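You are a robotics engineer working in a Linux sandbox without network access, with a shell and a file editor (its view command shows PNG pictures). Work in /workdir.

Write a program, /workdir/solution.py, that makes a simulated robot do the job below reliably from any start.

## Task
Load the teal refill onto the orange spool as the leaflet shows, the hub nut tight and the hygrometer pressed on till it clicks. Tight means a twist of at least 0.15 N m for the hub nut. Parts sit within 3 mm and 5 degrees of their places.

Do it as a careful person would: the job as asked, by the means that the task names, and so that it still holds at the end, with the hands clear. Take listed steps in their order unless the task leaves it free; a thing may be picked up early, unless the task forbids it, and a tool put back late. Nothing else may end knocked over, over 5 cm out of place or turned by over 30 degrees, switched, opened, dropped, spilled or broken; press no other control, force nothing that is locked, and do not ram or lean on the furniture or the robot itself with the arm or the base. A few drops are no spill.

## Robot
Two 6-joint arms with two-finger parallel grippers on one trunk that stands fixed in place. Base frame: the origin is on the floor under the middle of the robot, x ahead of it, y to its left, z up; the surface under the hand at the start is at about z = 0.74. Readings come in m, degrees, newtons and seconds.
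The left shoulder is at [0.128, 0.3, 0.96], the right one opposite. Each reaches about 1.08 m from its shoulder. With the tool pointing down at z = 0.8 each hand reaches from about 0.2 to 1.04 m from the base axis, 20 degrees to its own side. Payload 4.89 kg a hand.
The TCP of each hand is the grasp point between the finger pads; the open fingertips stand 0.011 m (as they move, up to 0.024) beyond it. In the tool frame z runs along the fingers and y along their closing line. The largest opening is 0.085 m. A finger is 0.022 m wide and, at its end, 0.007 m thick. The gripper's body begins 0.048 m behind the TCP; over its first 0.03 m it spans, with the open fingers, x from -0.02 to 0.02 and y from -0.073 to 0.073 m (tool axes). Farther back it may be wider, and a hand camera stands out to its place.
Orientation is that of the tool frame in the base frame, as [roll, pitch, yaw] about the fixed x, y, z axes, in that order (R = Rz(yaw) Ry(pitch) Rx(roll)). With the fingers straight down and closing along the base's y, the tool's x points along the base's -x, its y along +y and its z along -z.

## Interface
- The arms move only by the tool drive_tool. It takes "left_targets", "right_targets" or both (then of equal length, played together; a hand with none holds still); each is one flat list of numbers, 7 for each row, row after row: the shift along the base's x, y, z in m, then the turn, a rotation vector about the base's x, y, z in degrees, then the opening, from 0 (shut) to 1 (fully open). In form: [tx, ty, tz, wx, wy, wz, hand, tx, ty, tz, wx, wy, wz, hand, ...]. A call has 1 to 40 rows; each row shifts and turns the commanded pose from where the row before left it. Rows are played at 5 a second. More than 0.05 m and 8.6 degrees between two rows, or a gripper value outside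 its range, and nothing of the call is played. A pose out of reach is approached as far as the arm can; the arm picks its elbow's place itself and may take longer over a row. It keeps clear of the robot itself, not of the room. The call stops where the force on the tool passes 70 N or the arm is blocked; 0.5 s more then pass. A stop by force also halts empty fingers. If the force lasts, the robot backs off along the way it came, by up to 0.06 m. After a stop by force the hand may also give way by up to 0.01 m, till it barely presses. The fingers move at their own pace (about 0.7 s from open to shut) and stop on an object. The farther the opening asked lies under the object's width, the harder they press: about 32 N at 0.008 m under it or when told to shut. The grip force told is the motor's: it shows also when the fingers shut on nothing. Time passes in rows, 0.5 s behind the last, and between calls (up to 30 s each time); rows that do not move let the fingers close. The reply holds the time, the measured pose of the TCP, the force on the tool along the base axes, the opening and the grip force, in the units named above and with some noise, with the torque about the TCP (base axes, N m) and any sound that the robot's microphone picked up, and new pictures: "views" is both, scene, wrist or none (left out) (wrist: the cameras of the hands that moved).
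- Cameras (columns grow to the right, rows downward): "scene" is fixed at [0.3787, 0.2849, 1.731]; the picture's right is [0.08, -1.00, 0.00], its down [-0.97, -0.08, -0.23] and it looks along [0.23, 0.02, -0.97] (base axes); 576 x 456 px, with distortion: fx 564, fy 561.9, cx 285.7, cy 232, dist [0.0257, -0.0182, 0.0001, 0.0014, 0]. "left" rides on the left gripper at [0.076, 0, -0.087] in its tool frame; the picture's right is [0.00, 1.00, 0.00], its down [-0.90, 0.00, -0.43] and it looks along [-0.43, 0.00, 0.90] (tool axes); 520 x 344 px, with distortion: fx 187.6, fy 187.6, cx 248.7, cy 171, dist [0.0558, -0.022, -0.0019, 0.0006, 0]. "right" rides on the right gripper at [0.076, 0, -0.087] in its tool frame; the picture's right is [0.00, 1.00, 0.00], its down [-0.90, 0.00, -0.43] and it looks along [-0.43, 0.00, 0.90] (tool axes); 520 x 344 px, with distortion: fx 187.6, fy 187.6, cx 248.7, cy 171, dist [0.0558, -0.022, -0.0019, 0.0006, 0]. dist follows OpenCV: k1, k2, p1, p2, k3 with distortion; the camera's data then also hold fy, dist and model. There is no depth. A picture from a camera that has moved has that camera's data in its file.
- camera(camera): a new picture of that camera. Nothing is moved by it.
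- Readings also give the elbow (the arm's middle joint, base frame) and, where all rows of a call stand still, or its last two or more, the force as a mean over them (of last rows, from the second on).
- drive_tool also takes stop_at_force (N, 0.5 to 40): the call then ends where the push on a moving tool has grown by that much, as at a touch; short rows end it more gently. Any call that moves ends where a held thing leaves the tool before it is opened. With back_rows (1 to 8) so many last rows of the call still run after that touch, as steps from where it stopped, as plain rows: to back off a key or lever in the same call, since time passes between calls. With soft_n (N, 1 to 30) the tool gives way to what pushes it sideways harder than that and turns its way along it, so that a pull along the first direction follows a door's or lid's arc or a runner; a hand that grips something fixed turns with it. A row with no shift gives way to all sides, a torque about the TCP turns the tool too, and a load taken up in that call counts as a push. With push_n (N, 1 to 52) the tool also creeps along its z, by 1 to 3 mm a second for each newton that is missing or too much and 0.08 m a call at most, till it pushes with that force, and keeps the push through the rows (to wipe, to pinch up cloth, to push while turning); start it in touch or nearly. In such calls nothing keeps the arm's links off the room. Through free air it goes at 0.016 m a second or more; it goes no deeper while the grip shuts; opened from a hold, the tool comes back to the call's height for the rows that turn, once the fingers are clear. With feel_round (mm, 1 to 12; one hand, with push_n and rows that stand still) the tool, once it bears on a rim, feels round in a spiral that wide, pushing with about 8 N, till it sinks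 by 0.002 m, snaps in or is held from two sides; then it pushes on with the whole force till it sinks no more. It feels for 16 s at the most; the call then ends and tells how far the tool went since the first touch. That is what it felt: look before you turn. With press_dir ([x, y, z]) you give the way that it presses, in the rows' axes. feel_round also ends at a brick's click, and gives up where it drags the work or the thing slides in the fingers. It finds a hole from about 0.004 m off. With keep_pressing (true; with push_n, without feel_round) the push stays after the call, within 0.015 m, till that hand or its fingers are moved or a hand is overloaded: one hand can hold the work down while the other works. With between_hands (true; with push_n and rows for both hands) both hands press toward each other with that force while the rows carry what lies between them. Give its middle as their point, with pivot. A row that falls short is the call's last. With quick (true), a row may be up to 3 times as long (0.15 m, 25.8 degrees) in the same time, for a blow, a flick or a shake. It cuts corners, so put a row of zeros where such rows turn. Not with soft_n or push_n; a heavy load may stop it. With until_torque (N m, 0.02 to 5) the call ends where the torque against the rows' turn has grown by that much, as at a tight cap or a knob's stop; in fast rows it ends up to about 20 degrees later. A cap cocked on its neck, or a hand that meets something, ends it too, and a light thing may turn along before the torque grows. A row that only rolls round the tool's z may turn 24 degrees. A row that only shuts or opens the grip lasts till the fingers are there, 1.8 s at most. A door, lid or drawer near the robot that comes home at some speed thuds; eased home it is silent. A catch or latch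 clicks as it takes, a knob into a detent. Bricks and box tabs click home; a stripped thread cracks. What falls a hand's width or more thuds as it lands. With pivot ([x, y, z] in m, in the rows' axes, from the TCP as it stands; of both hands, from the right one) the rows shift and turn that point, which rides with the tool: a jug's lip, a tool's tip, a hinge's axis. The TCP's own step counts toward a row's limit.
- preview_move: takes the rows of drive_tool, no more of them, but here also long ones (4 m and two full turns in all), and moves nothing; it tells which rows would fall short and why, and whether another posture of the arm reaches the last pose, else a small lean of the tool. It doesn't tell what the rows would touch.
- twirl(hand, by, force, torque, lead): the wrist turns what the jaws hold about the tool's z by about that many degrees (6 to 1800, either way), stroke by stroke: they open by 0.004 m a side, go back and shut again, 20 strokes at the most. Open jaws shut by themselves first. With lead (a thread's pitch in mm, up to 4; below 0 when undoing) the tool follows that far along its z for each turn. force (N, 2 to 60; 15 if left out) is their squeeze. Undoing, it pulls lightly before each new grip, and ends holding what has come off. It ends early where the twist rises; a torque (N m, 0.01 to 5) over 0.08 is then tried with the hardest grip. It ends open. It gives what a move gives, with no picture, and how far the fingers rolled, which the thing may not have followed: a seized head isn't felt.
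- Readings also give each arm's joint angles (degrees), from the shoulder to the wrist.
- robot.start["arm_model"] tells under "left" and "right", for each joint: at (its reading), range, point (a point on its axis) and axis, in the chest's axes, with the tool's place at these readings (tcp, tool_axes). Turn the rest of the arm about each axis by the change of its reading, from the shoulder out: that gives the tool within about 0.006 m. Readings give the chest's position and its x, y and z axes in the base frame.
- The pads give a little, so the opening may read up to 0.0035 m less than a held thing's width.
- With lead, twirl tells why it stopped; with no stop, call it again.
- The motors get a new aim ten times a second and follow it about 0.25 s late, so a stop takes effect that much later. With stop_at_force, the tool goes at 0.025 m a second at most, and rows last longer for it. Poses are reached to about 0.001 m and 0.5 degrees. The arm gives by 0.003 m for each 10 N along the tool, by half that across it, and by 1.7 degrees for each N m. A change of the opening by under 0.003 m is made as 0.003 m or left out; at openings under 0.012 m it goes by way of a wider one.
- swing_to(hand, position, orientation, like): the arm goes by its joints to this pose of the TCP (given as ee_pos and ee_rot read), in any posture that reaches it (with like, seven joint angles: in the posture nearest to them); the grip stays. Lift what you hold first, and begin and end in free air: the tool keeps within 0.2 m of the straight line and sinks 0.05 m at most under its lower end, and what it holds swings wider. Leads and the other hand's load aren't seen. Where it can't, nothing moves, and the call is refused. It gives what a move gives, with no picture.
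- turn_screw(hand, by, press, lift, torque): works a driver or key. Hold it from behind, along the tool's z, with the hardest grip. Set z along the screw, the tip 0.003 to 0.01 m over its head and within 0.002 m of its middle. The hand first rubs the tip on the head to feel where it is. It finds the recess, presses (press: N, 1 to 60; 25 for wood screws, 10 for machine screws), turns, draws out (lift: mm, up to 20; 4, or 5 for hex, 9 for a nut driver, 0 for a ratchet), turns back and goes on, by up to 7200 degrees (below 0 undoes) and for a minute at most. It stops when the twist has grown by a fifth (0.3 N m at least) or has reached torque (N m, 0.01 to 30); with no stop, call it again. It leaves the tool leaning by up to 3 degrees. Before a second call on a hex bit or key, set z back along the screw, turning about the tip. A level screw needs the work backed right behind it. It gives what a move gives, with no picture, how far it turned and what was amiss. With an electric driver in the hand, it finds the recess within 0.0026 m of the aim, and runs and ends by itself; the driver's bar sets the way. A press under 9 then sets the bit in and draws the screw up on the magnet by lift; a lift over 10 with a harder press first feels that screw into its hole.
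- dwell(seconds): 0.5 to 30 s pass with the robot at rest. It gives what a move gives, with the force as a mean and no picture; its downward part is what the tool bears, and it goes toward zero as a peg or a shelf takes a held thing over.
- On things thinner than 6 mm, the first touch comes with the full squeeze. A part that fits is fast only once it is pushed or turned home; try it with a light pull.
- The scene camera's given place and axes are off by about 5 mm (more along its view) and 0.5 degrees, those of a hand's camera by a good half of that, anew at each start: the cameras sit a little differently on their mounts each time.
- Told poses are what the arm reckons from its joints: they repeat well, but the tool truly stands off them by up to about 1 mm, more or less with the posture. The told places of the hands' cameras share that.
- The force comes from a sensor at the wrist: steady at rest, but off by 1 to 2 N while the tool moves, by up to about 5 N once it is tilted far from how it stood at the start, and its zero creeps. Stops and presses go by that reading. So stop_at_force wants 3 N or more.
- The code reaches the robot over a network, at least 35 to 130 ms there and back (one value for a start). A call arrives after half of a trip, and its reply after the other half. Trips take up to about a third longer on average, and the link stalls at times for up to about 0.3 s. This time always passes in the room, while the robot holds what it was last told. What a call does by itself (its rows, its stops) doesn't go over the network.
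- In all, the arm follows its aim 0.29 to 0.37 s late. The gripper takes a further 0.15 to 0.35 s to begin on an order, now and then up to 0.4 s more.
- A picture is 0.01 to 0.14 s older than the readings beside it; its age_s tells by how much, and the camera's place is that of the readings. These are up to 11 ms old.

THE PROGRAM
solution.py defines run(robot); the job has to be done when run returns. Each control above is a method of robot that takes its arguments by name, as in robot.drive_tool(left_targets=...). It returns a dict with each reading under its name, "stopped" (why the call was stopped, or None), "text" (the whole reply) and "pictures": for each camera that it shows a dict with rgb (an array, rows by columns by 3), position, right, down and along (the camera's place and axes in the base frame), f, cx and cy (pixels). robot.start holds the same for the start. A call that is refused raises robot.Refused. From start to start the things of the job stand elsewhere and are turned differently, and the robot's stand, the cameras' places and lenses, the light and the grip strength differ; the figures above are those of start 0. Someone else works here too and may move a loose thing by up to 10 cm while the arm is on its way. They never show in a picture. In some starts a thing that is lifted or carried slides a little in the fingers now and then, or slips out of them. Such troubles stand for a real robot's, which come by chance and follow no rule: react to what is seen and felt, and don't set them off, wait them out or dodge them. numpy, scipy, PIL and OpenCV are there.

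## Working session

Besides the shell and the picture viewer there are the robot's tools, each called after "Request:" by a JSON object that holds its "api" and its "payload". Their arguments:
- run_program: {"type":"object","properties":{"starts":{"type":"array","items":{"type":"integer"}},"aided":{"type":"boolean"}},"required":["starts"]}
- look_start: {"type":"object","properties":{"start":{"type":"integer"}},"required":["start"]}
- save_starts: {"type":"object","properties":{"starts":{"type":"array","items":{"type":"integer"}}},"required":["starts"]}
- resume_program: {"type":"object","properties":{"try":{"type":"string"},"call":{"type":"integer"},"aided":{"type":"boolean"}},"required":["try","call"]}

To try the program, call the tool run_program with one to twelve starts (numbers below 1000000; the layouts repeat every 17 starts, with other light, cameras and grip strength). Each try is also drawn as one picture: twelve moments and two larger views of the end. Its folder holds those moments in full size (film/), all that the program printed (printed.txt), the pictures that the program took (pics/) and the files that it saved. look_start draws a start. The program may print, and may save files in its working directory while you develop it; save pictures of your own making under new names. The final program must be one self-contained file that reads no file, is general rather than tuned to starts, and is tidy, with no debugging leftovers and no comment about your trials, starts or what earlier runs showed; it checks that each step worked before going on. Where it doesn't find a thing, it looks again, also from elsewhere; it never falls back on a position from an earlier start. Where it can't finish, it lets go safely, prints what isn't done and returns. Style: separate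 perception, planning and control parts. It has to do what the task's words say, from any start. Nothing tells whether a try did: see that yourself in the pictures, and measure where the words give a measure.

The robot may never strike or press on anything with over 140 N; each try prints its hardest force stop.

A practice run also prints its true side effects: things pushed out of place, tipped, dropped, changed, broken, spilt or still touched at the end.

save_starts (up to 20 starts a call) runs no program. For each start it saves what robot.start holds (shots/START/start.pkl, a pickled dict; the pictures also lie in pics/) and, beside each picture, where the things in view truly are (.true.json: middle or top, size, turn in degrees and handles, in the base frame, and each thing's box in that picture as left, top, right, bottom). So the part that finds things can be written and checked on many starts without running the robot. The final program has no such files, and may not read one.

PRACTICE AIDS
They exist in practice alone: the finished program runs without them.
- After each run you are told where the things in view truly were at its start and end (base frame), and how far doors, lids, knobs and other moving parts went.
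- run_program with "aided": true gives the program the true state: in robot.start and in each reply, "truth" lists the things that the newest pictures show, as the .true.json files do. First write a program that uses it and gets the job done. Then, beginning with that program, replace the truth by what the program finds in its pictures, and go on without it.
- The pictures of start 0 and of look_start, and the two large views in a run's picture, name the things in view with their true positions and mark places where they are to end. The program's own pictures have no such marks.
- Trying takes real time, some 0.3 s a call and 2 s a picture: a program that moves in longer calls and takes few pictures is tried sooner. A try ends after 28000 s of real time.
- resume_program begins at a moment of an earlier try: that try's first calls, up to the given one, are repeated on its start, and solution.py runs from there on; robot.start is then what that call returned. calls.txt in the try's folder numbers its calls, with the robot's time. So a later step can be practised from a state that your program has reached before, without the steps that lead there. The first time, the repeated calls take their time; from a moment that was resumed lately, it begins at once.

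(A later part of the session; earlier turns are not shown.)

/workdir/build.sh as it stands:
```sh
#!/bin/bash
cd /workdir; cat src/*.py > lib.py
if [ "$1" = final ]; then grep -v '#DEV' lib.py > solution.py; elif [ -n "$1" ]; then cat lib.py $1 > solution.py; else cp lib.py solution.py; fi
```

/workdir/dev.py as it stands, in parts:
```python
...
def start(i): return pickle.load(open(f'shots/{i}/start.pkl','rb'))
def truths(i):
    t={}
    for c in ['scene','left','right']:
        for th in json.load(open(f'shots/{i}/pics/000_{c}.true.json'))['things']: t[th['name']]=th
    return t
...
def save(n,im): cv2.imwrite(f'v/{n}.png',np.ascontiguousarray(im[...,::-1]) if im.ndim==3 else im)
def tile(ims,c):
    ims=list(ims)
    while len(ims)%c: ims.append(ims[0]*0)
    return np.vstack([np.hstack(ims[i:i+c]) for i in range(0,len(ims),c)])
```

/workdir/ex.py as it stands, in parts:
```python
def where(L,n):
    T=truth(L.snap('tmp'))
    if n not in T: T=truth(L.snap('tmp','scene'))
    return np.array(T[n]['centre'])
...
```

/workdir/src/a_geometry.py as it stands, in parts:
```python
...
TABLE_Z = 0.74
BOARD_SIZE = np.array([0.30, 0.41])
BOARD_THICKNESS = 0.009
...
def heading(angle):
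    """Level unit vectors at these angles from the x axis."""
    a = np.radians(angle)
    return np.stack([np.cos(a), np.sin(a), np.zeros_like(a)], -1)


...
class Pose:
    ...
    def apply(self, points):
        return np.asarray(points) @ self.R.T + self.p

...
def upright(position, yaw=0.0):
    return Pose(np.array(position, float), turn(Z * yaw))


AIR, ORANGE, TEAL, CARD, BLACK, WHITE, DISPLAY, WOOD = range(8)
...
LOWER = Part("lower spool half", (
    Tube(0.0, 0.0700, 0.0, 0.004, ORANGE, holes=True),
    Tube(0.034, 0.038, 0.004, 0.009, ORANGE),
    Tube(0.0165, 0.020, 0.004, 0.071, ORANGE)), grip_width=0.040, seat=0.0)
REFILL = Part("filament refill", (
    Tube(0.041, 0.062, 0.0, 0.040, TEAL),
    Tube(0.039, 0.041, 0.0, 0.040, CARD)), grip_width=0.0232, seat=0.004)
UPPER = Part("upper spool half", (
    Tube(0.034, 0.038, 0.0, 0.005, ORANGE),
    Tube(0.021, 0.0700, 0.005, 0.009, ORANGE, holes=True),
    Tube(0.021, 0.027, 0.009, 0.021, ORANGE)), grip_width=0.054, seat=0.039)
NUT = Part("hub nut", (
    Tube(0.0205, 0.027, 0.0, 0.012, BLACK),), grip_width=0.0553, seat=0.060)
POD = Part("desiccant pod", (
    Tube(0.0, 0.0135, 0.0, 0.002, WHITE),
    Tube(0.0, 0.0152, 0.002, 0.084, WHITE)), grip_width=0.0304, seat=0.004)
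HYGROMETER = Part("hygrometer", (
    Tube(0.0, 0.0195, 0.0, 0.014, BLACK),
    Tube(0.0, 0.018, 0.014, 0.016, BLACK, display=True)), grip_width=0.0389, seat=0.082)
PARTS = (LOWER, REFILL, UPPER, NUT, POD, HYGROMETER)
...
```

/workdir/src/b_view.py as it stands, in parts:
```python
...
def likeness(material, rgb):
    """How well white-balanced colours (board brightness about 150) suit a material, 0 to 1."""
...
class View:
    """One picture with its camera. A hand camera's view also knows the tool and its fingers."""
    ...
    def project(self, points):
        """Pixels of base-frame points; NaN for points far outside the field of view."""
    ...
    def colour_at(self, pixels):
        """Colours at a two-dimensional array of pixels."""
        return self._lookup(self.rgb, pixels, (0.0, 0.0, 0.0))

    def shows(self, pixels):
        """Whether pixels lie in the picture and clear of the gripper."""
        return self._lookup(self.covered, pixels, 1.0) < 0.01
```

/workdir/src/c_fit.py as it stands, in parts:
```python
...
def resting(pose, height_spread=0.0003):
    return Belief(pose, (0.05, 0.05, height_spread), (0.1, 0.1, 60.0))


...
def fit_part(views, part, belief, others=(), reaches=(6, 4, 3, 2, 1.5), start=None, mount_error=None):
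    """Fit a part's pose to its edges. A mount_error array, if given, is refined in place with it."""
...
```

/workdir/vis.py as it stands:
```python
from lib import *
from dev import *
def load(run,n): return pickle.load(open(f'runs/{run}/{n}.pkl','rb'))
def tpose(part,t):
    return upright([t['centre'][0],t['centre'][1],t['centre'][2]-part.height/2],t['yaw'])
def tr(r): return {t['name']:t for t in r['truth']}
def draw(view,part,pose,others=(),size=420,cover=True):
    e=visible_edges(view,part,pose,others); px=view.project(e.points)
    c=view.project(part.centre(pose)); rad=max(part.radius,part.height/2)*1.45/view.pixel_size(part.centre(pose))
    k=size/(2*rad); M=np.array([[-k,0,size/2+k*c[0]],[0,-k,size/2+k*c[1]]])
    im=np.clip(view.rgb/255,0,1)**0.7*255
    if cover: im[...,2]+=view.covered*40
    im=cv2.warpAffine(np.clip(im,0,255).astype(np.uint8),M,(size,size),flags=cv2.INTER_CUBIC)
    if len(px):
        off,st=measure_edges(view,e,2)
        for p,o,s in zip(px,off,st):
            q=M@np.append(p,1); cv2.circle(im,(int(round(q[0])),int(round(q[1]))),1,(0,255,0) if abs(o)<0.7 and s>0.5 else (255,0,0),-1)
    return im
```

View /workdir/start0/pics/000_scene.png

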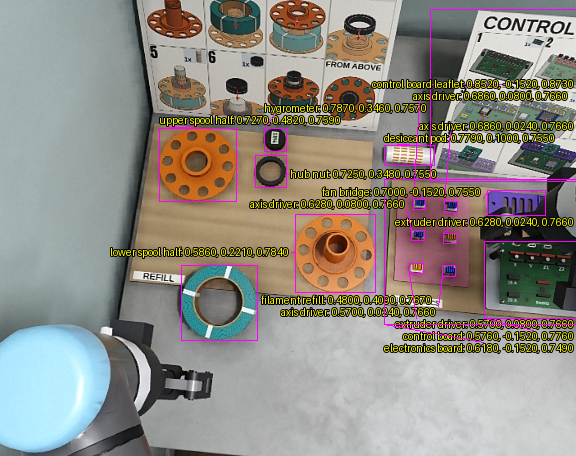

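```bash
cd /workdir && cat shots/0/pics/000_scene.true.json | python3 -c "
import json,sys
d=json.load(sys.stdin)
for t in d['things']: print(t)
print([k for k in d])
"; python3 -c "
from dev import *
s=start(0)
print(s.keys()); print(s['arm_model'])
print({k:(v if k!='rgb' else v.shape) for k,v in s['pictures']['left'].items()})
"
```

```text
{'name': 'lower spool half', 'centre': [0.586, 0.221, 0.784], 'size': [0.14, 0.14, 0.071], 'yaw': 91.0, 'tilt': 0, 'foot_top_z': [0.749, 0.82], 'box': [295, 214, 375, 292]}
{'name': 'filament refill', 'centre': [0.48, 0.409, 0.767], 'size': [0.124, 0.124, 0.04], 'yaw': -12.0, 'tilt': 6, 'foot_top_z': [0.739, 0.794], 'box': [181, 265, 257, 340]}
{'name': 'upper spool half', 'centre': [0.727, 0.482, 0.759], 'size': [0.141, 0.141, 0.021], 'yaw': -90.0, 'tilt': 0, 'foot_top_z': [0.749, 0.77], 'box': [159, 128, 236, 201]}
{'name': 'desiccant pod', 'centre': [0.779, 0.1, 0.755], 'size': [0.031, 0.031, 0.084], 'yaw': -179.0, 'tilt': 90, 'foot_top_z': [0.737, 0.773], 'box': [384, 145, 434, 165]}
{'name': 'hub nut', 'centre': [0.725, 0.348, 0.755], 'size': [0.055, 0.055, 0.012], 'yaw': -90.0, 'tilt': 0, 'foot_top_z': [0.749, 0.761], 'box': [255, 155, 286, 187]}
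{'name': 'hygrometer', 'centre': [0.787, 0.346, 0.757], 'size': [0.039, 0.039, 0.016], 'yaw': -178.0, 'tilt': 0, 'foot_top_z': [0.749, 0.765], 'box': [264, 128, 286, 151]}
{'name': 'axis driver', 'centre': [0.57, 0.024, 0.766], 'size': [0.02, 0.015, 0.023], 'yaw': 90.0, 'tilt': 0, 'foot_top_z': [0.754, 0.777], 'box': [442, 265, 455, 276]}
{'name': 'extruder driver', 'centre': [0.628, 0.024, 0.766], 'size': [0.02, 0.015, 0.023], 'yaw': -90.0, 'tilt': 0, 'foot_top_z': [0.754, 0.777], 'box': [443, 233, 456, 243]}
{'name': 'extruder driver', 'centre': [0.57, 0.08, 0.766], 'size': [0.02, 0.015, 0.023], 'yaw': -90.0, 'tilt': 0, 'foot_top_z': [0.754, 0.777], 'box': [409, 263, 423, 273]}
{'name': 'axis driver', 'centre': [0.628, 0.08, 0.766], 'size': [0.02, 0.015, 0.023], 'yaw': 90.0, 'tilt': 0, 'foot_top_z': [0.754, 0.777], 'box': [411, 230, 424, 240]}
{'name': 'axis driver', 'centre': [0.686, 0.024, 0.766], 'size': [0.02, 0.015, 0.023], 'yaw': -90.0, 'tilt': 0, 'foot_top_z': [0.754, 0.777], 'box': [444, 201, 457, 212]}
{'name': 'axis driver', 'centre': [0.686, 0.08, 0.766], 'size': [0.02, 0.015, 0.023], 'yaw': -90.0, 'tilt': 0, 'foot_top_z': [0.754, 0.777], 'box': [413, 199, 425, 209]}
{'name': 'control board', 'centre': [0.576, -0.152, 0.776], 'size': [0.224, 0.13, 0.054], 'yaw': -90.0, 'tilt': 0, 'foot_top_z': [0.749, 0.803], 'box': [484, 241, 582, 318]}
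{'name': 'electronics board', 'centre': [0.618, -0.152, 0.749], 'size': [0.56, 0.23, 0.018], 'yaw': -90.0, 'tilt': 0, 'foot_top_z': [0.74, 0.757], 'box': [384, 179, 582, 324]}
{'name': 'fan bridge', 'centre': [0.7, -0.152, 0.755], 'size': [0.218, 0.048, 0.012], 'yaw': -90.0, 'tilt': 0, 'foot_top_z': [0.749, 0.761], 'box': [487, 190, 545, 215]}
{'name': 'control board leaflet', 'centre': [0.852, -0.152, 0.873], 'size': [0.42, 0.193, 0.265], 'yaw': -90.0, 'tilt': 0, 'foot_top_z': [0.74, 1.005], 'box': [430, 9, 583, 181]}
['time_s', 'things']
dict_keys(['stopped', 'text', 'clock', 'left_ee_pos', 'left_ee_rot', 'left_force', 'left_ft_torque', 'left_width', 'left_grip_force', 'left_joint angles', 'left_elbow', 'right_ee_pos', 'right_ee_rot', 'right_force', 'right_ft_torque', 'right_width', 'right_grip_force', 'right_joint angles', 'right_elbow', 'chest position', 'chest axes', 'pictures', 'arm_model'])
{'left': {'at': [-29.6, -32.59, 0.0, 122.19, 89.54, 90.07, -29.71], 'range': [[-170.0, 170.0], [-95.0, 112.0], [0.0, 0.0], [2.0, 164.0], [-66.0, 273.0], [-170.0, 170.0], [-175.0, 175.0]], 'point': [[0.06, 0.42, 0.0], [0.1282, 0.3, 0.0], [0.1282, 0.3, 0.0], [-0.1356, 0.3008, 0.3581], [0.2053, 0.4945, 0.3608], [0.268, 0.3841, 0.3608], [0.3548, 0.4335, 0.2607]], 'axis': [[0.0, 0.0, -1.0], [-0.494, 0.8695, 0.0], [0.0, 0.0, 0.0], [-0.494, 0.8695, 0.0], [0.494, -0.8695, 0.0], [0.8695, 0.494, -0.001], [0.0015, -0.0006, 1.0]], 'slides': [False, False, False, False, False, False, False], 'tcp': [0.3546, 0.4336, 0.1187], 'tool_axes': [[-1.0, 0.0019, 0.0015], [0.0019, 1.0, 0.0006], [-0.0015, 0.0006, -1.0]]}, 'right': {'at': [28.09, 21.26, 0.0, 79.88, 101.21, 90.02, 28.07], 'range': [[-170.0, 170.0], [-95.0, 112.0], [0.0, 0.0], [2.0, 164.0], [-66.0, 273.0], [-170.0, 170.0], [-175.0, 175.0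]], 'point': [[0.06, -0.42, 0.0], [-0.005, -0.2983, 0.0], [-0.005, -0.2983, 0.0], [0.1927, -0.3413, 0.3961], [0.532, -0.1602, 0.3203], [0.4722, -0.0482, 0.3203], [0.5605, -0.0011, 0.2204]], 'axis': [[0.0, 0.0, 1.0], [-0.4708, 0.8822, 0.0], [0.0, 0.0, 0.0], [-0.4708, 0.8822, 0.0], [0.4708, -0.8822, 0.0], [-0.8822, -0.4708, -0.0011], [0.0012, 0.0002, -1.0]], 'slides': [False, False, False, False, False, False, False], 'tcp': [0.5607, -0.001, 0.0784], 'tool_axes': [[-1.0, -0.0003, -0.0012], [-0.0003, 1.0, 0.0002], [0.0012, 0.0002, -1.0]]}}
{'position': array([0.2783, 0.4336, 1.166 ]), 'right': array([ 9.0e-04,  1.0e+00, -1.6e-03]), 'down': array([ 9.035e-01, -1.000e-04,  4.286e-01]), 'along': array([ 0.4286, -0.0019, -0.9035]), 'f': 187.6, 'cx': 248.7, 'cy': 171.0, 'fy': 187.6, 'dist': array([ 0.0558, -0.022 , -0.0019,  0.0006,  0.    ]), 'model': 'radial', 'age_s': 0.049, 'rgb': (344, 520, 3)}
```

```bash
cd /workdir && cat > t3.py <<'E'
from vis import *
m=np.zeros(6)
names={'lower_spool_half':LOWER,'filament_refill':REFILL,'upper_spool_half':UPPER,'hub_nut':NUT,'desiccant_pod':POD,'hygrometer':HYGROMETER}
R={n:load('002_start7',n) for n in names}
for n,r in R.items(): print(n,r['pictures']['left']['position'],[ (k,v['centre'],v['yaw']) for k,v in tr(r).items() if k in [p.name for p in PARTS]])
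vs={n:View(r['pictures']['left'],m,0.085) for n,r in R.items()}
T={}
for r in R.values(): T.update(tr(r))
allv=list(vs.values())
f=fit_part(allv,LOWER,resting(tpose(LOWER,T[LOWER.name]),0.001),reaches=(8,6,4,3,2,1.5,1.5),mount_error=m)
print(f,m)
ims=[]
for n,p in names.items():
    f=fit_part([vs[n]],p,resting(tpose(p,T[p.name]),0.0005))
    print(n,np.round((f.pose.p-tpose(p,T[p.name]).p)*1000,2),f.pose.yaw,f.quality,f.count)
    ims.append(draw(vs[n],p,f.pose,size=520))
save('a',tile(ims,3))
E
python3 t3.py
```

```text
lower_spool_half [0.4932 0.2322 0.9471] [('lower spool half', [0.59, 0.232, 0.784], -88.0), ('filament refill', [0.502, 0.426, 0.769], -67.0), ('upper spool half', [0.723, 0.473, 0.759], -88.0), ('desiccant pod', [0.79, 0.346, 0.791], 100.0), ('hub nut', [0.725, 0.339, 0.755], -88.0), ('hygrometer', [0.731, 0.258, 0.757], -88.0)]
filament_refill [0.4041 0.4264 0.9467] [('lower spool half', [0.59, 0.232, 0.784], -88.0), ('filament refill', [0.502, 0.426, 0.769], -67.0), ('upper spool half', [0.723, 0.473, 0.759], -88.0), ('desiccant pod', [0.79, 0.346, 0.791], 100.0), ('hub nut', [0.725, 0.339, 0.755], -88.0), ('hygrometer', [0.731, 0.258, 0.757], -88.0)]
upper_spool_half [0.573  0.4465 0.9692] [('lower spool half', [0.59, 0.232, 0.784], -88.0), ('filament refill', [0.502, 0.426, 0.769], -67.0), ('upper spool half', [0.723, 0.473, 0.759], -88.0), ('desiccant pod', [0.79, 0.346, 0.791], 100.0), ('hub nut', [0.725, 0.339, 0.755], -88.0), ('hygrometer', [0.731, 0.258, 0.757], -88.0)]
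hub_nut [0.6285 0.3404 0.8875] [('lower spool half', [0.59, 0.232, 0.784], -88.0), ('filament refill', [0.502, 0.426, 0.769], -67.0), ('upper spool half', [0.723, 0.473, 0.759], -88.0), ('desiccant pod', [0.79, 0.346, 0.791], 100.0), ('hub nut', [0.725, 0.339, 0.755], -88.0), ('hygrometer', [0.731, 0.258, 0.757], -88.0)]
desiccant_pod [0.6937 0.3471 0.9679] [('lower spool half', [0.59, 0.232, 0.784], -88.0), ('filament refill', [0.502, 0.426, 0.769], -67.0), ('upper spool half', [0.723, 0.473, 0.759], -88.0), ('desiccant pod', [0.79, 0.346, 0.791], 100.0), ('hub nut', [0.725, 0.339, 0.755], -88.0), ('hygrometer', [0.731, 0.258, 0.757], -88.0)]
hygrometer [0.6342 0.2585 0.8879] [('lower spool half', [0.59, 0.232, 0.784], -88.0), ('filament refill', [0.502, 0.426, 0.769], -67.0), ('upper spool half', [0.723, 0.473, 0.759], -88.0), ('desiccant pod', [0.79, 0.346, 0.791], 100.0), ('hub nut', [0.725, 0.339, 0.755], -88.0), ('hygrometer', [0.731, 0.258, 0.757], -88.0)]
Fit(pose=Pose(p=array([0.58859697, 0.2325611 , 0.7484924 ]), R=array([[ 2.86846146e-02,  9.99588508e-01, -8.27419901e-05],
       [-9.99588406e-01,  2.86846496e-02,  4.58060324e-04],
       [ 4.60245261e-04,  6.95686501e-05,  9.99999892e-01]])), quality=0.7852591619160711, count=1047) [-4.74974611e-04 -1.31742728e-04  2.10258935e-04  2.45197270e-03
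 -1.19011991e-01  3.57780057e-01]
lower_spool_half [-1.47  0.58 -0.12] -88.4879401217247 0.8573445051501432 303
filament_refill [-2.18  0.99  0.52] -66.39765163869951 0.5459537230613356 350
upper_spool_half [-0.25  0.52 -0.16] -88.62690267864134 0.8190397724086714 239
hub_nut [-1.4   0.33  0.68] -88.17729798349036 0.6698584203277467 179
desiccant_pod [-1.5  -0.02  0.15] 100.04275815991724 0.4860330313456347 123
hygrometer [-0.44  0.48  0.11] -70.07861541553497 0.6749466366412602 141
```

View /workdir/v/a.png

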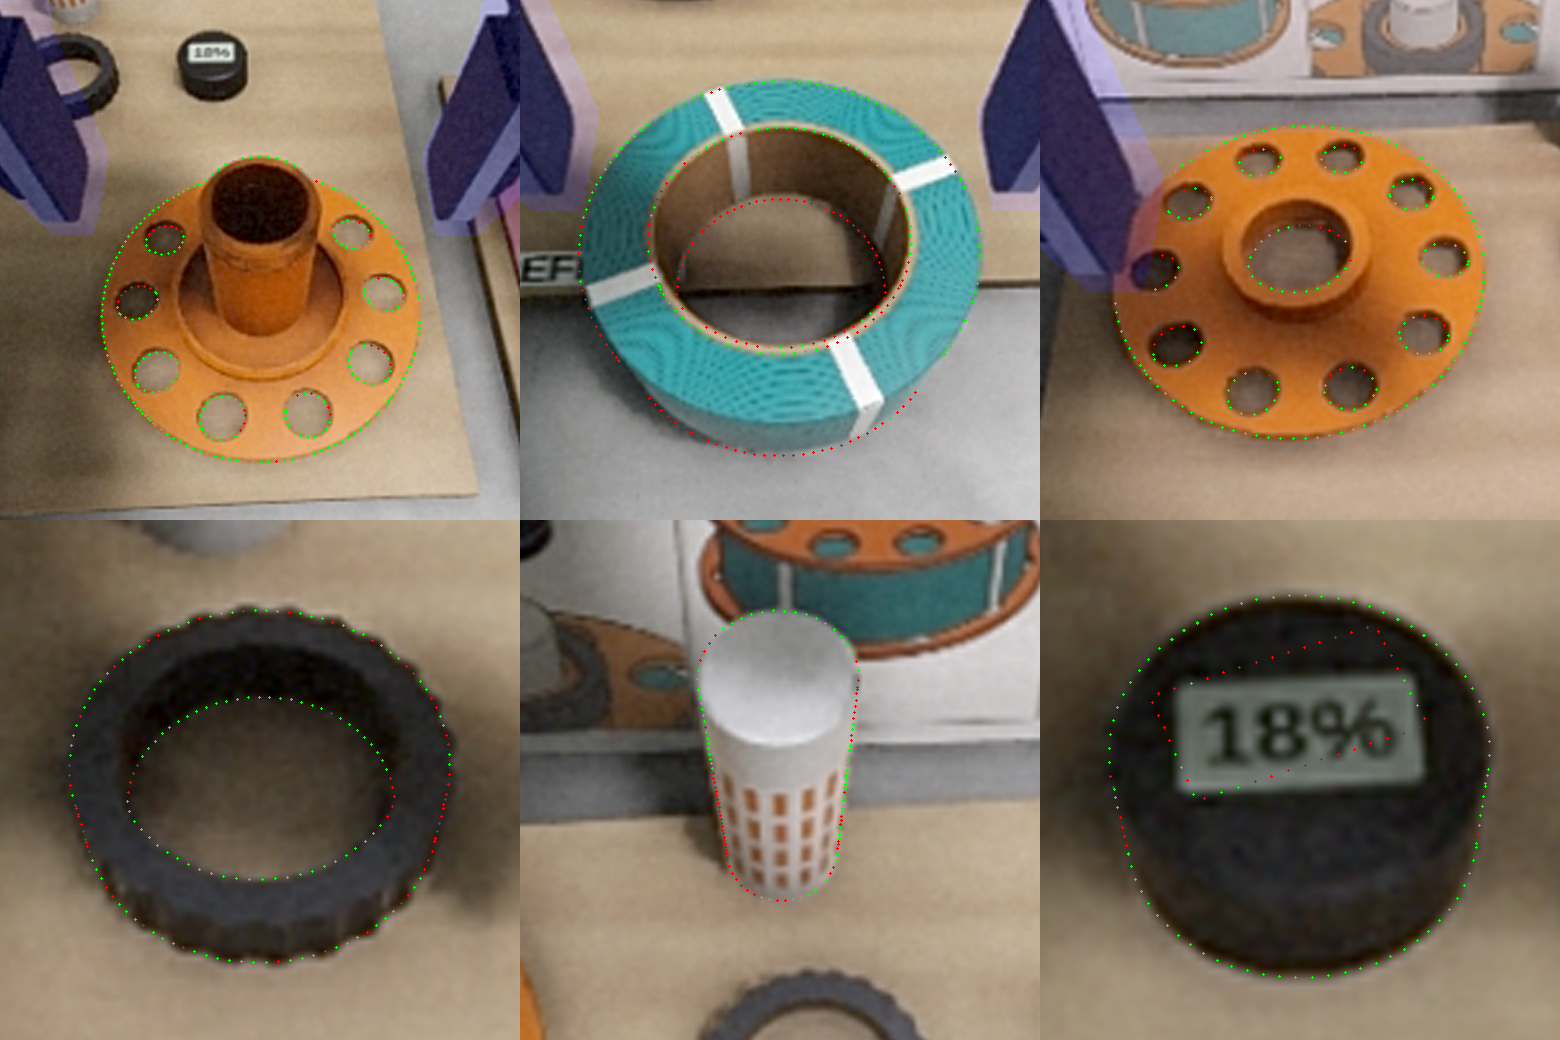

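```bash
cd /workdir
python3 - <<'E'
from dev import *
for i in range(17):
    T=truths(i)
    def c(n): return T[n]['centre'][:2] if n in T else None
    L=T.get('control board leaflet'); E_=T.get('electronics board')
    print(i,'low',c('lower spool half'),'up',c('upper spool half'),'nut',c('hub nut'),'pod',c('desiccant pod'),'hyg',c('hygrometer'),'ref',c('filament refill'),'| CL foot',L and (round(L['centre'][0]-.097,3),round(L['centre'][1]+.21,3),L['yaw']),'EB',E_ and (E_['centre'][0],round(E_['centre'][1]+.28,3)), [n for n in T if 'spool' in n and 'half' not in n])
E
grep -h -o "stopped[^|]*" runs/*/printed.txt | sort | uniq -c | sort -rn | cut -c1-220 | head -30; python3 - <<'E'
import pickle
r=pickle.load(open('/workdir/runs/009_start7/h_down.pkl','rb')); print(r['st']['text']); print(repr(r['st']['stopped']))
E
tail -5 runs/009_start7/calls.txt | cut -c1-250; cat runs/010_start21/printed.txt | cut -c1-330 | head -30
```

```text
0 low [0.586, 0.221] up [0.727, 0.482] nut [0.725, 0.348] pod [0.779, 0.1] hyg [0.787, 0.346] ref [0.48, 0.409] | CL foot (0.755, 0.058, -90.0) EB (0.618, 0.128) []
1 low [0.482, 0.237] up [0.625, 0.472] nut [0.621, 0.338] pod [0.682, 0.266] hyg [0.629, 0.175] ref [0.423, 0.419] | CL foot None EB (0.618, 0.128) ['spool board']
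2 low [0.459, 0.259] up [0.677, 0.482] nut [0.675, 0.348] pod [0.575, 0.222] hyg [0.688, 0.161] ref [0.473, 0.454] | CL foot None EB (0.568, 0.128) ['spool board']
3 low [0.425, 0.219] up [0.631, 0.49] nut [0.626, 0.335] pod [0.656, 0.174] hyg [0.602, 0.263] ref [0.432, 0.417] | CL foot None EB (0.568, 0.128) ['spool board']
4 low [0.511, 0.25] up [0.706, 0.472] nut [0.682, 0.346] pod [0.695, 0.276] hyg [0.762, 0.189] ref [0.541, 0.419] | CL foot (0.755, 0.058, -90.0) EB (0.618, 0.128) []
5 low [0.526, 0.295] up [0.665, 0.533] nut [0.705, 0.376] pod [0.682, 0.29] hyg [0.594, 0.419] ref [0.455, 0.467] | CL foot (0.705, 0.108, -90.0) EB (0.568, 0.178) []
6 low [0.506, 0.336] up [0.625, 0.585] nut [0.615, 0.452] pod [0.705, 0.33] hyg [0.69, 0.415] ref [0.429, 0.494] | CL foot None EB (0.568, 0.228) ['spool board']
7 low [0.59, 0.232] up [0.723, 0.473] nut [0.725, 0.339] pod [0.79, 0.346] hyg [0.731, 0.258] ref [0.502, 0.426] | CL foot (0.755, 0.058, -90.0) EB (0.618, 0.128) []
8 low [0.585, 0.244] up [0.732, 0.477] nut [0.752, 0.347] pod [0.791, 0.098] hyg [0.706, 0.244] ref [0.514, 0.419] | CL foot (0.755, 0.058, -90.0) EB (0.618, 0.128) []
9 low [0.525, 0.332] up [0.659, 0.577] nut [0.657, 0.443] pod [0.66, 0.274] hyg [0.691, 0.358] ref [0.469, 0.51] | CL foot None EB (0.568, 0.228) ['spool board']
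10 low [0.557, 0.303] up [0.71, 0.559] nut [0.762, 0.237] pod [0.777, 0.152] hyg [0.765, 0.371] ref [0.524, 0.488] | CL foot None EB (0.618, 0.178) []
11 low [0.495, 0.263] up [0.677, 0.532] nut [0.675, 0.398] pod [0.73, 0.299] hyg [0.673, 0.332] ref [0.494, 0.48] | CL foot (0.705, 0.108, -90.0) EB (0.568, 0.178) []
12 low [0.671, 0.223] up [0.829, 0.482] nut [0.827, 0.348] pod [0.886, 0.192] hyg [0.861, 0.274] ref [0.659, 0.409] | CL foot None EB None ['spool board']
13 low [0.538, 0.256] up [0.696, 0.477] nut [0.721, 0.343] pod [0.706, 0.171] hyg [0.72, 0.261] ref [0.517, 0.437] | CL foot (0.755, 0.058, -90.0) EB (0.618, 0.128) []
14 low [0.407, 0.355] up [0.647, 0.577] nut [0.564, 0.415] pod [0.716, 0.276] hyg [0.57, 0.282] ref [0.452, 0.585] | CL foot None EB (0.618, 0.228) ['spool board']
15 low [0.532, 0.269] up [0.727, 0.482] nut [0.725, 0.348] pod [0.737, 0.168] hyg [0.776, 0.279] ref [0.507, 0.464] | CL foot None EB (0.618, 0.128) ['spool board']
16 low [0.587, 0.245] up [0.727, 0.482] nut [0.725, 0.348] pod [0.706, 0.167] hyg [0.757, 0.276] ref [0.531, 0.493] | CL foot None EB (0.618, 0.128) ['spool board']
      5 stopped in row 12 (left hand): the force on the tool changed by as much as was asked; the commanded pose now lies on the row's line, as far along as the tool got
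      2 stopped in row 14 (left hand): the force on the tool changed by as much as was asked; the commanded pose now lies on the row's line, as far along as the tool got
      1 stopped', 'text', 'taken', 'truth', 'pictures'])
      1 stopped in row 6 (left hand): the held thing left the tool; the commanded pose is now the measured one
      1 stopped in row 6 (left hand): the arm was blocked; the commanded pose is now the measured one {"left joints allow a turn about the tool's z of": [150.0, -190.0], 'the left forearm leant on something, up to 62 N':
      1 stopped in row 5 (left hand): the arm was blocked (forearm on something outside); the commanded pose is now the measured one {"left joints allow a turn about the tool's z of": [160.0, -180.0], 'the left forearm l
      1 stopped in row 4 (left hand): the arm was blocked; the commanded pose is now the measured one {"left joints allow a turn about the tool's z of": [150.0, -190.0], 'the left forearm leant on something, up to 66 N':
      1 stopped in row 3 (left hand): the arm was blocked (forearm on something outside); the commanded pose is now the measured one {"left joints allow a turn about the tool's z of": [160.0, -180.0], 'the left forearm l
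      1 stopped in row 28 (left hand): the force on the tool changed by as much as was asked; the commanded pose now lies on the row's line, as far along as the tool got
      1 stopped in row 25 (left hand): the force on the tool changed by as much as was asked; the commanded pose now lies on the row's line, as far along as the tool got
      1 stopped in row 2 (left hand): the arm was blocked (forearm on something outside); the commanded pose is now the measured one {"left joints allow a turn about the tool's z of": [150.0, -190.0], 'the left forearm l
      1 stopped in row 11 (left hand): the force on the tool changed by as much as was asked; the commanded pose now lies on the row's line, as far along as the tool got
clock: 201.3
left_ee_pos: [0.5917, 0.2296, 0.8574]
left_ee_rot: [179.8, -0.2, 179.9]
left_force: [0.2, -0.1, 1.1]
left_ft_torque: [0.0, 0.06, -0.01]
left_width: 0.0389
left_grip_force: 40.9
left_joint angles: [6.0, 21.1, 0.0, 109.7, 130.6, 90.1, 5.9]
left_elbow: [0.212, 0.3969, 1.356]
right_ee_pos: [0.4202, -0.2497, 1.1005]
right_ee_rot: [-180.0, 0.1, -180.0]
right_force: [-0.3, 0.3, -0.1]
right_ft_torque: [-0.02, -0.04, 0.01]
right_width: 0.0851
right_grip_force: 0.1
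right_joint angles: [5.6, -15.9, 0.0, 109.8, 94.0, 90.0, 5.6]
right_elbow: [-0.0562, -0.424, 1.369]
left joints allow a turn about the tool's z of: [180.0, -170.0]
chest position: [-0.0001, -0.0, 0.9601]
chest axes: [[1.0, 0.0, 0.0], [0.0, 1.0, 0.0], [0.0, 0.0, 1.0]]
stopped in row 14 (left hand): the force on the tool changed by as much as was asked; the commanded pose now lies on the row's line, as far along as the tool got
"stopped in row 14 (left hand): the force on the tool changed by as much as was asked; the commanded pose now lies on the row's line, as far along as the tool got"
124 215.6 s camera
125 216.6 s drive_tool
126 218.7 s drive_tool
127 220.1 s drive_tool
128 220.2 s camera
None t=13.7 p=[0.5409, 0.3688, 0.8505] r=[179.9, -0.2, 179.6] F=[-0.1, 0.2, 0.0] T=[-0.05, 0.0, 0.01] w=0.0 g=20.9 stopped in row 6 (left hand): the held thing left the tool; the commanded pose is now the measured one
0.014 0.0 21.3 0 0 [-0.001  0.05  -0.082]
0.022 0.0236 28.8 0 0 [ 0.     0.05  -0.023]
0.027 0.0232 29.0 1 1 [-0.001  0.05  -0.022]
0.032 0.0232 29.4 0 0 [ 0.     0.05  -0.012]
0.036 0.0232 28.7 0 0 [-0.001  0.05  -0.011]
```

```bash
cd /workdir && cat > src/d_find.py <<'E'
# =============================================================================
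# Perception: finding the board and the parts
# =============================================================================

class Map:
    """A level grid over the work place, onto which views are drawn."""

    def __init__(self, x_range, y_range, step):
        self.step = step
        self.x, self.y = np.meshgrid(np.arange(*x_range, step), np.arange(*y_range, step), indexing="ij")

    def draw(self, view, height):
        """The colours that a view gives the grid at this height, and where it shows the grid."""
        pixels = view.project(np.stack([self.x, self.y, np.full_like(self.x, height)], -1))
        return view.colour_at(pixels), view.shows(pixels).astype(np.float32)

    def offsets(self, reach):
        count = int(np.ceil(reach / self.step))
        return np.mgrid[-count:count + 1, -count:count + 1] * self.step

    @staticmethod
    def mean(values, shown, stencil, unseen):
        """Mean of the shown values under a stencil; it tends to unseen where little is shown."""
        stencil = (stencil / stencil.sum()).astype(np.float32)
        total, weight = (cv2.filter2D(a.astype(np.float32), -1, stencil, borderType=cv2.BORDER_CONSTANT)
                         for a in (values * shown, shown))
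        return (total + 0.15 * unseen * (1 - weight)) / (weight + 0.15 * (1 - weight))

    def place(self, index, height):
        return np.array([self.x.flat[index], self.y.flat[index], height])

    def peaks(self, score, floor, count):
        top = score >= cv2.dilate(score.astype(np.float32), np.ones((7, 7), np.uint8)) - 1e-6
        indices = np.flatnonzero(top & (score > floor))
        return indices[np.argsort(-score.flat[indices])][:count]


def find_board(views):
    """Pose of the middle of the spool board's top, and how clearly it showed (0 to 1)."""
    grid = Map((0.15, 1.15), (-0.05, 0.90), 0.003)
    height = TABLE_Z + BOARD_THICKNESS
    wood, seen = np.zeros(grid.x.shape), np.zeros(grid.x.shape)
    for view in views:
        rgb, shown = grid.draw(view, height)
        shown *= (1 - np.maximum(likeness(ORANGE, rgb), likeness(TEAL, rgb))) * (0.3 if view.tool is None else 1)
        wood += likeness(WOOD, rgb) * shown
        seen += shown
    wood, seen = wood / np.maximum(seen, 1e-6), np.minimum(seen / 0.3, 1)
    dx, dy = grid.offsets(0.26)
    best, clearest = None, 0.0
    for yaw in np.arange(-12.0, 12.1, 1.0):
        cos, sin, _ = heading(yaw)
        beyond = np.maximum(np.abs(dx * cos + dy * sin) - BOARD_SIZE[0] / 2,
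                            np.abs(dy * cos - dx * sin) - BOARD_SIZE[1] / 2)
        score = (grid.mean(wood, seen, (beyond < 0) * np.where(beyond > -0.015, 1.0, 0.15), 0.0)
                 - grid.mean(wood, seen, (0 < beyond) & (beyond < 0.015), 0.5))
        if score.max() > clearest:
            best, clearest = upright(grid.place(score.argmax(), height), yaw), float(score.max())
    return best, clearest


E
./build.sh && cat > t4.py <<'E'
from vis import *
import time
ims=[]
for i in range(17):
    s=start(i); T=truths(i); v=View(s['pictures']['scene']); t=time.time()
    b,c=find_board([v]); u=np.array(T[UPPER.name]['centre'])
    print(i,np.round(b.p,3),round(b.yaw),round(c,2),T.get('spool board',{}).get('centre'),T.get('spool board',{}).get('yaw'),np.round(u-b.p,3),round(time.time()-t,2))
    g=Map((0.3,1.05),(0.0,0.75),0.0025); rgb,sh=g.draw(v,.749); im=np.clip(rgb,0,255).astype(np.uint8)
    cs=b.apply(np.array([[1,1,0],[1,-1,0],[-1,-1,0],[-1,1,0]])*[.15,.205,0])
    cv2.polylines(im,[np.round(np.c_[(cs[:,1]-0)/.0025,(cs[:,0]-.3)/.0025]).astype(np.int32)],True,(255,0,255))
    ims.append(im[::-1,::-1])
save('a',tile(ims,6))
E
python3 t4.py
```

```text
0 [0.648 0.364 0.749] 0 0.81 None None [0.079 0.118 0.01 ] 1.31
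1 [0.552 0.364 0.749] 0 0.79 [0.549, 0.361, 0.744] -91.0 [0.073 0.108 0.01 ] 1.24
2 [0.615 0.361 0.749] 0 0.81 [0.603, 0.37, 0.744] -90.0 [0.062 0.121 0.01 ] 1.35
3 [0.552 0.376 0.749] -5 0.74 [0.557, 0.363, 0.744] -95.0 [0.079 0.114 0.01 ] 1.43
4 [0.627 0.355 0.749] -2 0.73 None None [0.079 0.117 0.01 ] 1.46
5 [0.588 0.418 0.749] 0 0.85 None None [0.077 0.115 0.01 ] 1.49
6 [0.564 0.469 0.749] 5 0.77 [0.561, 0.467, 0.744] -85.0 [0.061 0.116 0.01 ] 1.29
7 [0.648 0.355 0.749] 2 0.84 None None [0.075 0.118 0.01 ] 1.54
8 [0.654 0.367 0.749] -2 0.84 None None [0.078 0.11  0.01 ] 1.59
9 [0.594 0.463 0.749] 0 0.84 [0.585, 0.465, 0.744] -90.0 [0.065 0.114 0.01 ] 1.33
10 [0.642 0.43  0.749] 0 0.8 None None [0.068 0.129 0.01 ] 1.65
11 [0.6   0.427 0.749] 0 0.82 None None [0.077 0.105 0.01 ] 1.82
12 [0.759 0.364 0.749] 0 0.77 [0.755, 0.369, 0.744] -90.0 [0.07  0.118 0.01 ] 1.92
13 [0.612 0.364 0.749] 2 0.77 None None [0.084 0.113 0.01 ] 1.64
14 [0.57  0.463 0.749] 0 0.71 [0.574, 0.465, 0.744] -90.0 [0.077 0.114 0.01 ] 1.64
15 [0.648 0.37  0.749] 0 0.83 [0.653, 0.37, 0.744] -90.0 [0.079 0.112 0.01 ] 1.58
16 [0.651 0.367 0.749] 0 0.79 [0.653, 0.37, 0.744] -90.0 [0.076 0.115 0.01 ] 1.29
```

View /workdir/v/a.png

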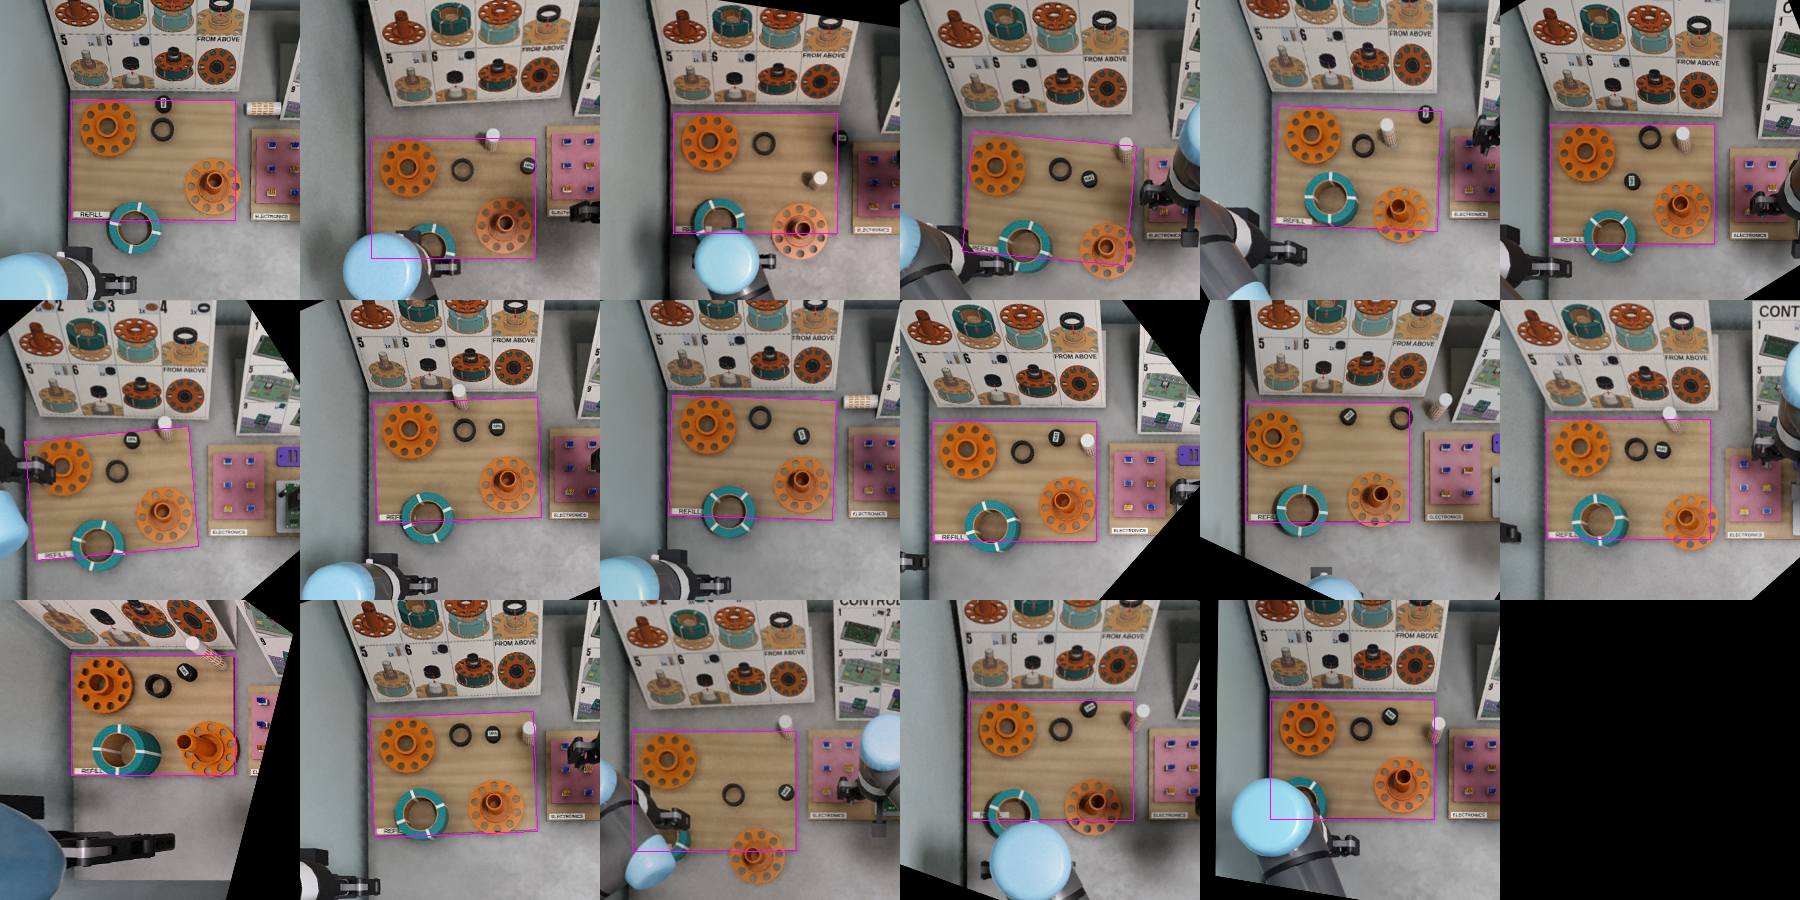

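```bash
cd /workdir && python3 - <<'E'
from dev import *
for i in range(17):
    s=start(i); print(i,s['left_ee_pos'],s['left_ee_rot'],s['left_joint angles'],'|',s['right_ee_pos'],s['right_ee_rot'],s['chest position'],s['arm_model']['left']['point'][0])
E
grep -h -i "heard\|push\|twist" runs/00[5-9]*/printed.txt | cut -c1-420 | head -24; cat runs/008_start7/solution.py | tail -32
```

```text
0 [0.3546, 0.4336, 1.0788] [-180.0, -0.1, 179.9] [-29.6, -32.6, 0.0, 122.2, 89.5, 90.1, -29.7] | [0.5607, -0.0011, 1.0386] [-180.0, 0.1, 180.0] [0.0, -0.0002, 0.96] [0.06, 0.42, 0.0]
1 [0.3826, 0.4103, 1.0535] [-180.0, 0.1, -180.0] [-22.8, -27.5, 0.0, 123.6, 96.2, 90.0, -22.9] | [0.4666, 0.0837, 1.0518] [-180.0, 0.0, -180.0] [0.0, -0.0, 0.96] [0.06, 0.42, 0.0]
2 [0.3819, 0.4099, 0.9959] [-180.0, -0.1, 180.0] [-22.7, -25.7, 0.0, 131.2, 105.5, 90.0, -22.7] | [0.5567, 0.0614, 1.0304] [180.0, 0.0, -180.0] [0.0, -0.0002, 0.96] [0.06, 0.42, 0.0]
3 [0.3477, 0.4399, 1.0217] [180.0, -0.1, -180.0] [-31.6, -33.3, 0.0, 130.8, 97.5, 90.0, -31.7] | [0.4677, 0.0789, 1.0129] [-180.0, 0.1, -179.9] [0.0001, 0.0001, 0.9601] [0.06, 0.42, 0.0]
4 [0.3416, 0.4443, 1.0481] [180.0, 0.0, -180.0] [-33.2, -34.8, 0.0, 127.5, 92.7, 90.0, -33.3] | [0.5605, 0.0218, 1.0011] [180.0, 0.1, -180.0] [-0.0, 0.0001, 0.9599] [0.06, 0.42, 0.0]
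5 [0.3505, 0.5155, 1.0794] [179.9, 0.0, 180.0] [-44.1, -30.8, 0.0, 121.3, 90.6, 90.1, -44.1] | [0.4668, 0.0861, 0.9972] [180.0, 0.0, -180.0] [-0.0, -0.0, 0.9601] [0.06, 0.42, 0.0]
6 [0.5163, 0.5565, 1.0804] [-180.0, 0.0, 179.9] [-33.0, -4.1, 0.0, 103.1, 98.9, 90.0, -33.1] | [0.4717, 0.0497, 1.0802] [-180.0, 0.0, -180.0] [-0.0, -0.0001, 0.96] [0.06, 0.42, 0.0]
7 [0.3553, 0.4336, 1.005] [-180.0, 0.0, -180.0] [-29.7, -31.4, 0.0, 132.5, 101.1, 90.0, -29.7] | [0.5602, 0.0269, 1.0418] [-180.0, 0.1, -180.0] [-0.0001, -0.0, 0.9601] [0.06, 0.42, 0.0]
8 [0.3494, 0.4378, 1.0614] [-180.0, 0.0, 180.0] [-31.0, -33.5, 0.0, 125.1, 91.6, 90.0, -31.1] | [0.5606, 0.0055, 1.029] [179.9, 0.1, -179.9] [-0.0001, 0.0001, 0.9599] [0.06, 0.42, 0.0]
9 [0.3719, 0.5774, 1.0573] [180.0, 0.0, -180.0] [-49.3, -23.0, 0.0, 120.6, 97.6, 90.0, -49.3] | [0.4721, 0.0434, 1.1015] [180.0, -0.1, -180.0] [-0.0, 0.0002, 0.96] [0.06, 0.42, 0.0]
10 [0.3211, 0.4593, 1.0114] [-180.0, -0.1, 180.0] [-39.0, -38.1, 0.0, 134.1, 96.0, 90.0, -39.0] | [0.4718, 0.044, 0.9957] [-179.9, 0.2, -179.9] [0.0001, 0.0, 0.96] [0.06, 0.42, 0.0]
11 [0.4092, 0.5384, 1.0913] [179.9, 0.0, 180.0] [-39.9, -20.3, 0.0, 114.0, 93.7, 90.1, -39.9] | [0.559, 0.0357, 1.0144] [180.0, 0.0, -180.0] [0.0001, -0.0001, 0.9601] [0.06, 0.42, 0.0]
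12 [0.5125, 0.4466, 1.0245] [179.9, 0.0, -179.9] [-20.5, -5.6, 0.0, 112.8, 107.3, 90.1, -20.4] | [0.472, 0.0467, 1.0852] [180.0, 0.0, -180.0] [0.0, -0.0001, 0.9601] [0.06, 0.42, 0.0]
13 [0.3415, 0.4882, 1.0845] [179.9, 0.0, 179.9] [-41.1, -33.6, 0.0, 121.8, 88.3, 90.0, -41.2] | [0.5587, 0.0414, 1.0322] [-180.0, 0.0, -180.0] [0.0, -0.0001, 0.9599] [0.06, 0.42, 0.0]
14 [0.4152, 0.4962, 1.0563] [180.0, 0.1, -179.9] [-33.7, -20.7, 0.0, 119.4, 98.8, 90.0, -33.7] | [0.4684, 0.0741, 1.0633] [180.0, 0.0, -179.9] [0.0, 0.0, 0.9599] [0.06, 0.42, 0.0]
15 [0.3577, 0.4318, 1.0717] [-180.0, 0.1, -180.0] [-29.0, -32.2, 0.0, 123.0, 91.0, 90.0, -29.0] | [0.4653, 0.0916, 1.0601] [-180.0, 0.0, 180.0] [0.0001, -0.0, 0.9601] [0.06, 0.42, 0.0]
16 [0.3863, 0.406, 1.0466] [-180.0, 0.0, 180.0] [-21.8, -26.7, 0.0, 124.2, 97.5, 90.0, -21.8] | [0.5606, 0.026, 1.0525] [179.9, 0.1, 180.0] [0.0, -0.0001, 0.9601] [0.06, 0.42, 0.0]
press17 t=211.4 p=[0.5924, 0.2294, 0.8561] r=[179.9, 0.2, 179.9] F=[-0.6, -0.8, 14.5] T=[0.04, 0.03, -0.03] w=0.0389 g=41.5 heard: snap
        print(f"{tag} t={st['clock']} p={st[h+'_ee_pos']} r={st[h+'_ee_rot']} F={st[h+'_force']} T={st[h+'_ft_torque']} w={st[h+'_width']} g={st[h+'_grip_force']}",' | '.join(ex))
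    def go(s,p=None,R=None,o=None,step=0.04,ang=8,tag=None,**k):
        if o is not None: s.open=o
        return s.drive(s.rows(p,R,s.open,step,ang)+[[0]*6+[s.open]]*(1 if k else 2),tag,**k)
    def by(s,d,**k): return s.go(s.p+d,**k)
    def grip(s,o,n=1,tag='grip'):
        s.open=o
        return s.drive([[0]*6+[o]]*n,tag)
    def snap(s,name,cam=None):
        cam=cam or s.side
        r=s.r.camera(camera=cam)
        r['st']={k:v for k,v in s.st.items() if k not in('pictures','truth')}
        pickle.dump(r,open(name+'.pkl','wb'))
        return r
    def tell(s,name,*names,cam=None):
        T=truth(s.snap(name,cam))
        for n in T:
            if any(k in n for k in names): print('   TRUE',name,n,T[n]['centre'],T[n]['yaw'],T[n]['tilt'],T[n]['foot_top_z'])
        return T
def truth(st):
    t=st.get('truth') or []
    return {x['name']:x for x in t}
def run(robot):
    L=Arm(robot,'left')
    L.go([0.592,0.230,0.809+0.004+tip(0.055)],DOWN,o=0.8,ang=8,tag='back')
    L.go([0.592,0.230,0.809+0.004+tip(0.055)],rz(60)@DOWN,o=0.8,ang=8,tag='back')
    L.grip(0,2); L.tell('x','nut','lower')
    L.drive([[0,0,0,0,0,0,0]]*5,tag='press',push_n=30,keep_pressing=True)
    for k in range(20):
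        L.drive([[0,0,0,0,0,-2.5,0]]*3+[[0]*7]*3,tag=None,push_n=30,keep_pressing=True)
        T=truth(L.snap('tmp')); st=L.st; print(st['left_ee_rot'][2],st['left_ee_pos'],st['left_force'],st['left_ft_torque'],[T[n]['yaw'] for n in ['hub nut','upper spool half','lower spool half']],[l for l in st['text'].split('\n') if 'sound' in l or 'hear' in l])
    print(st['text'])
```

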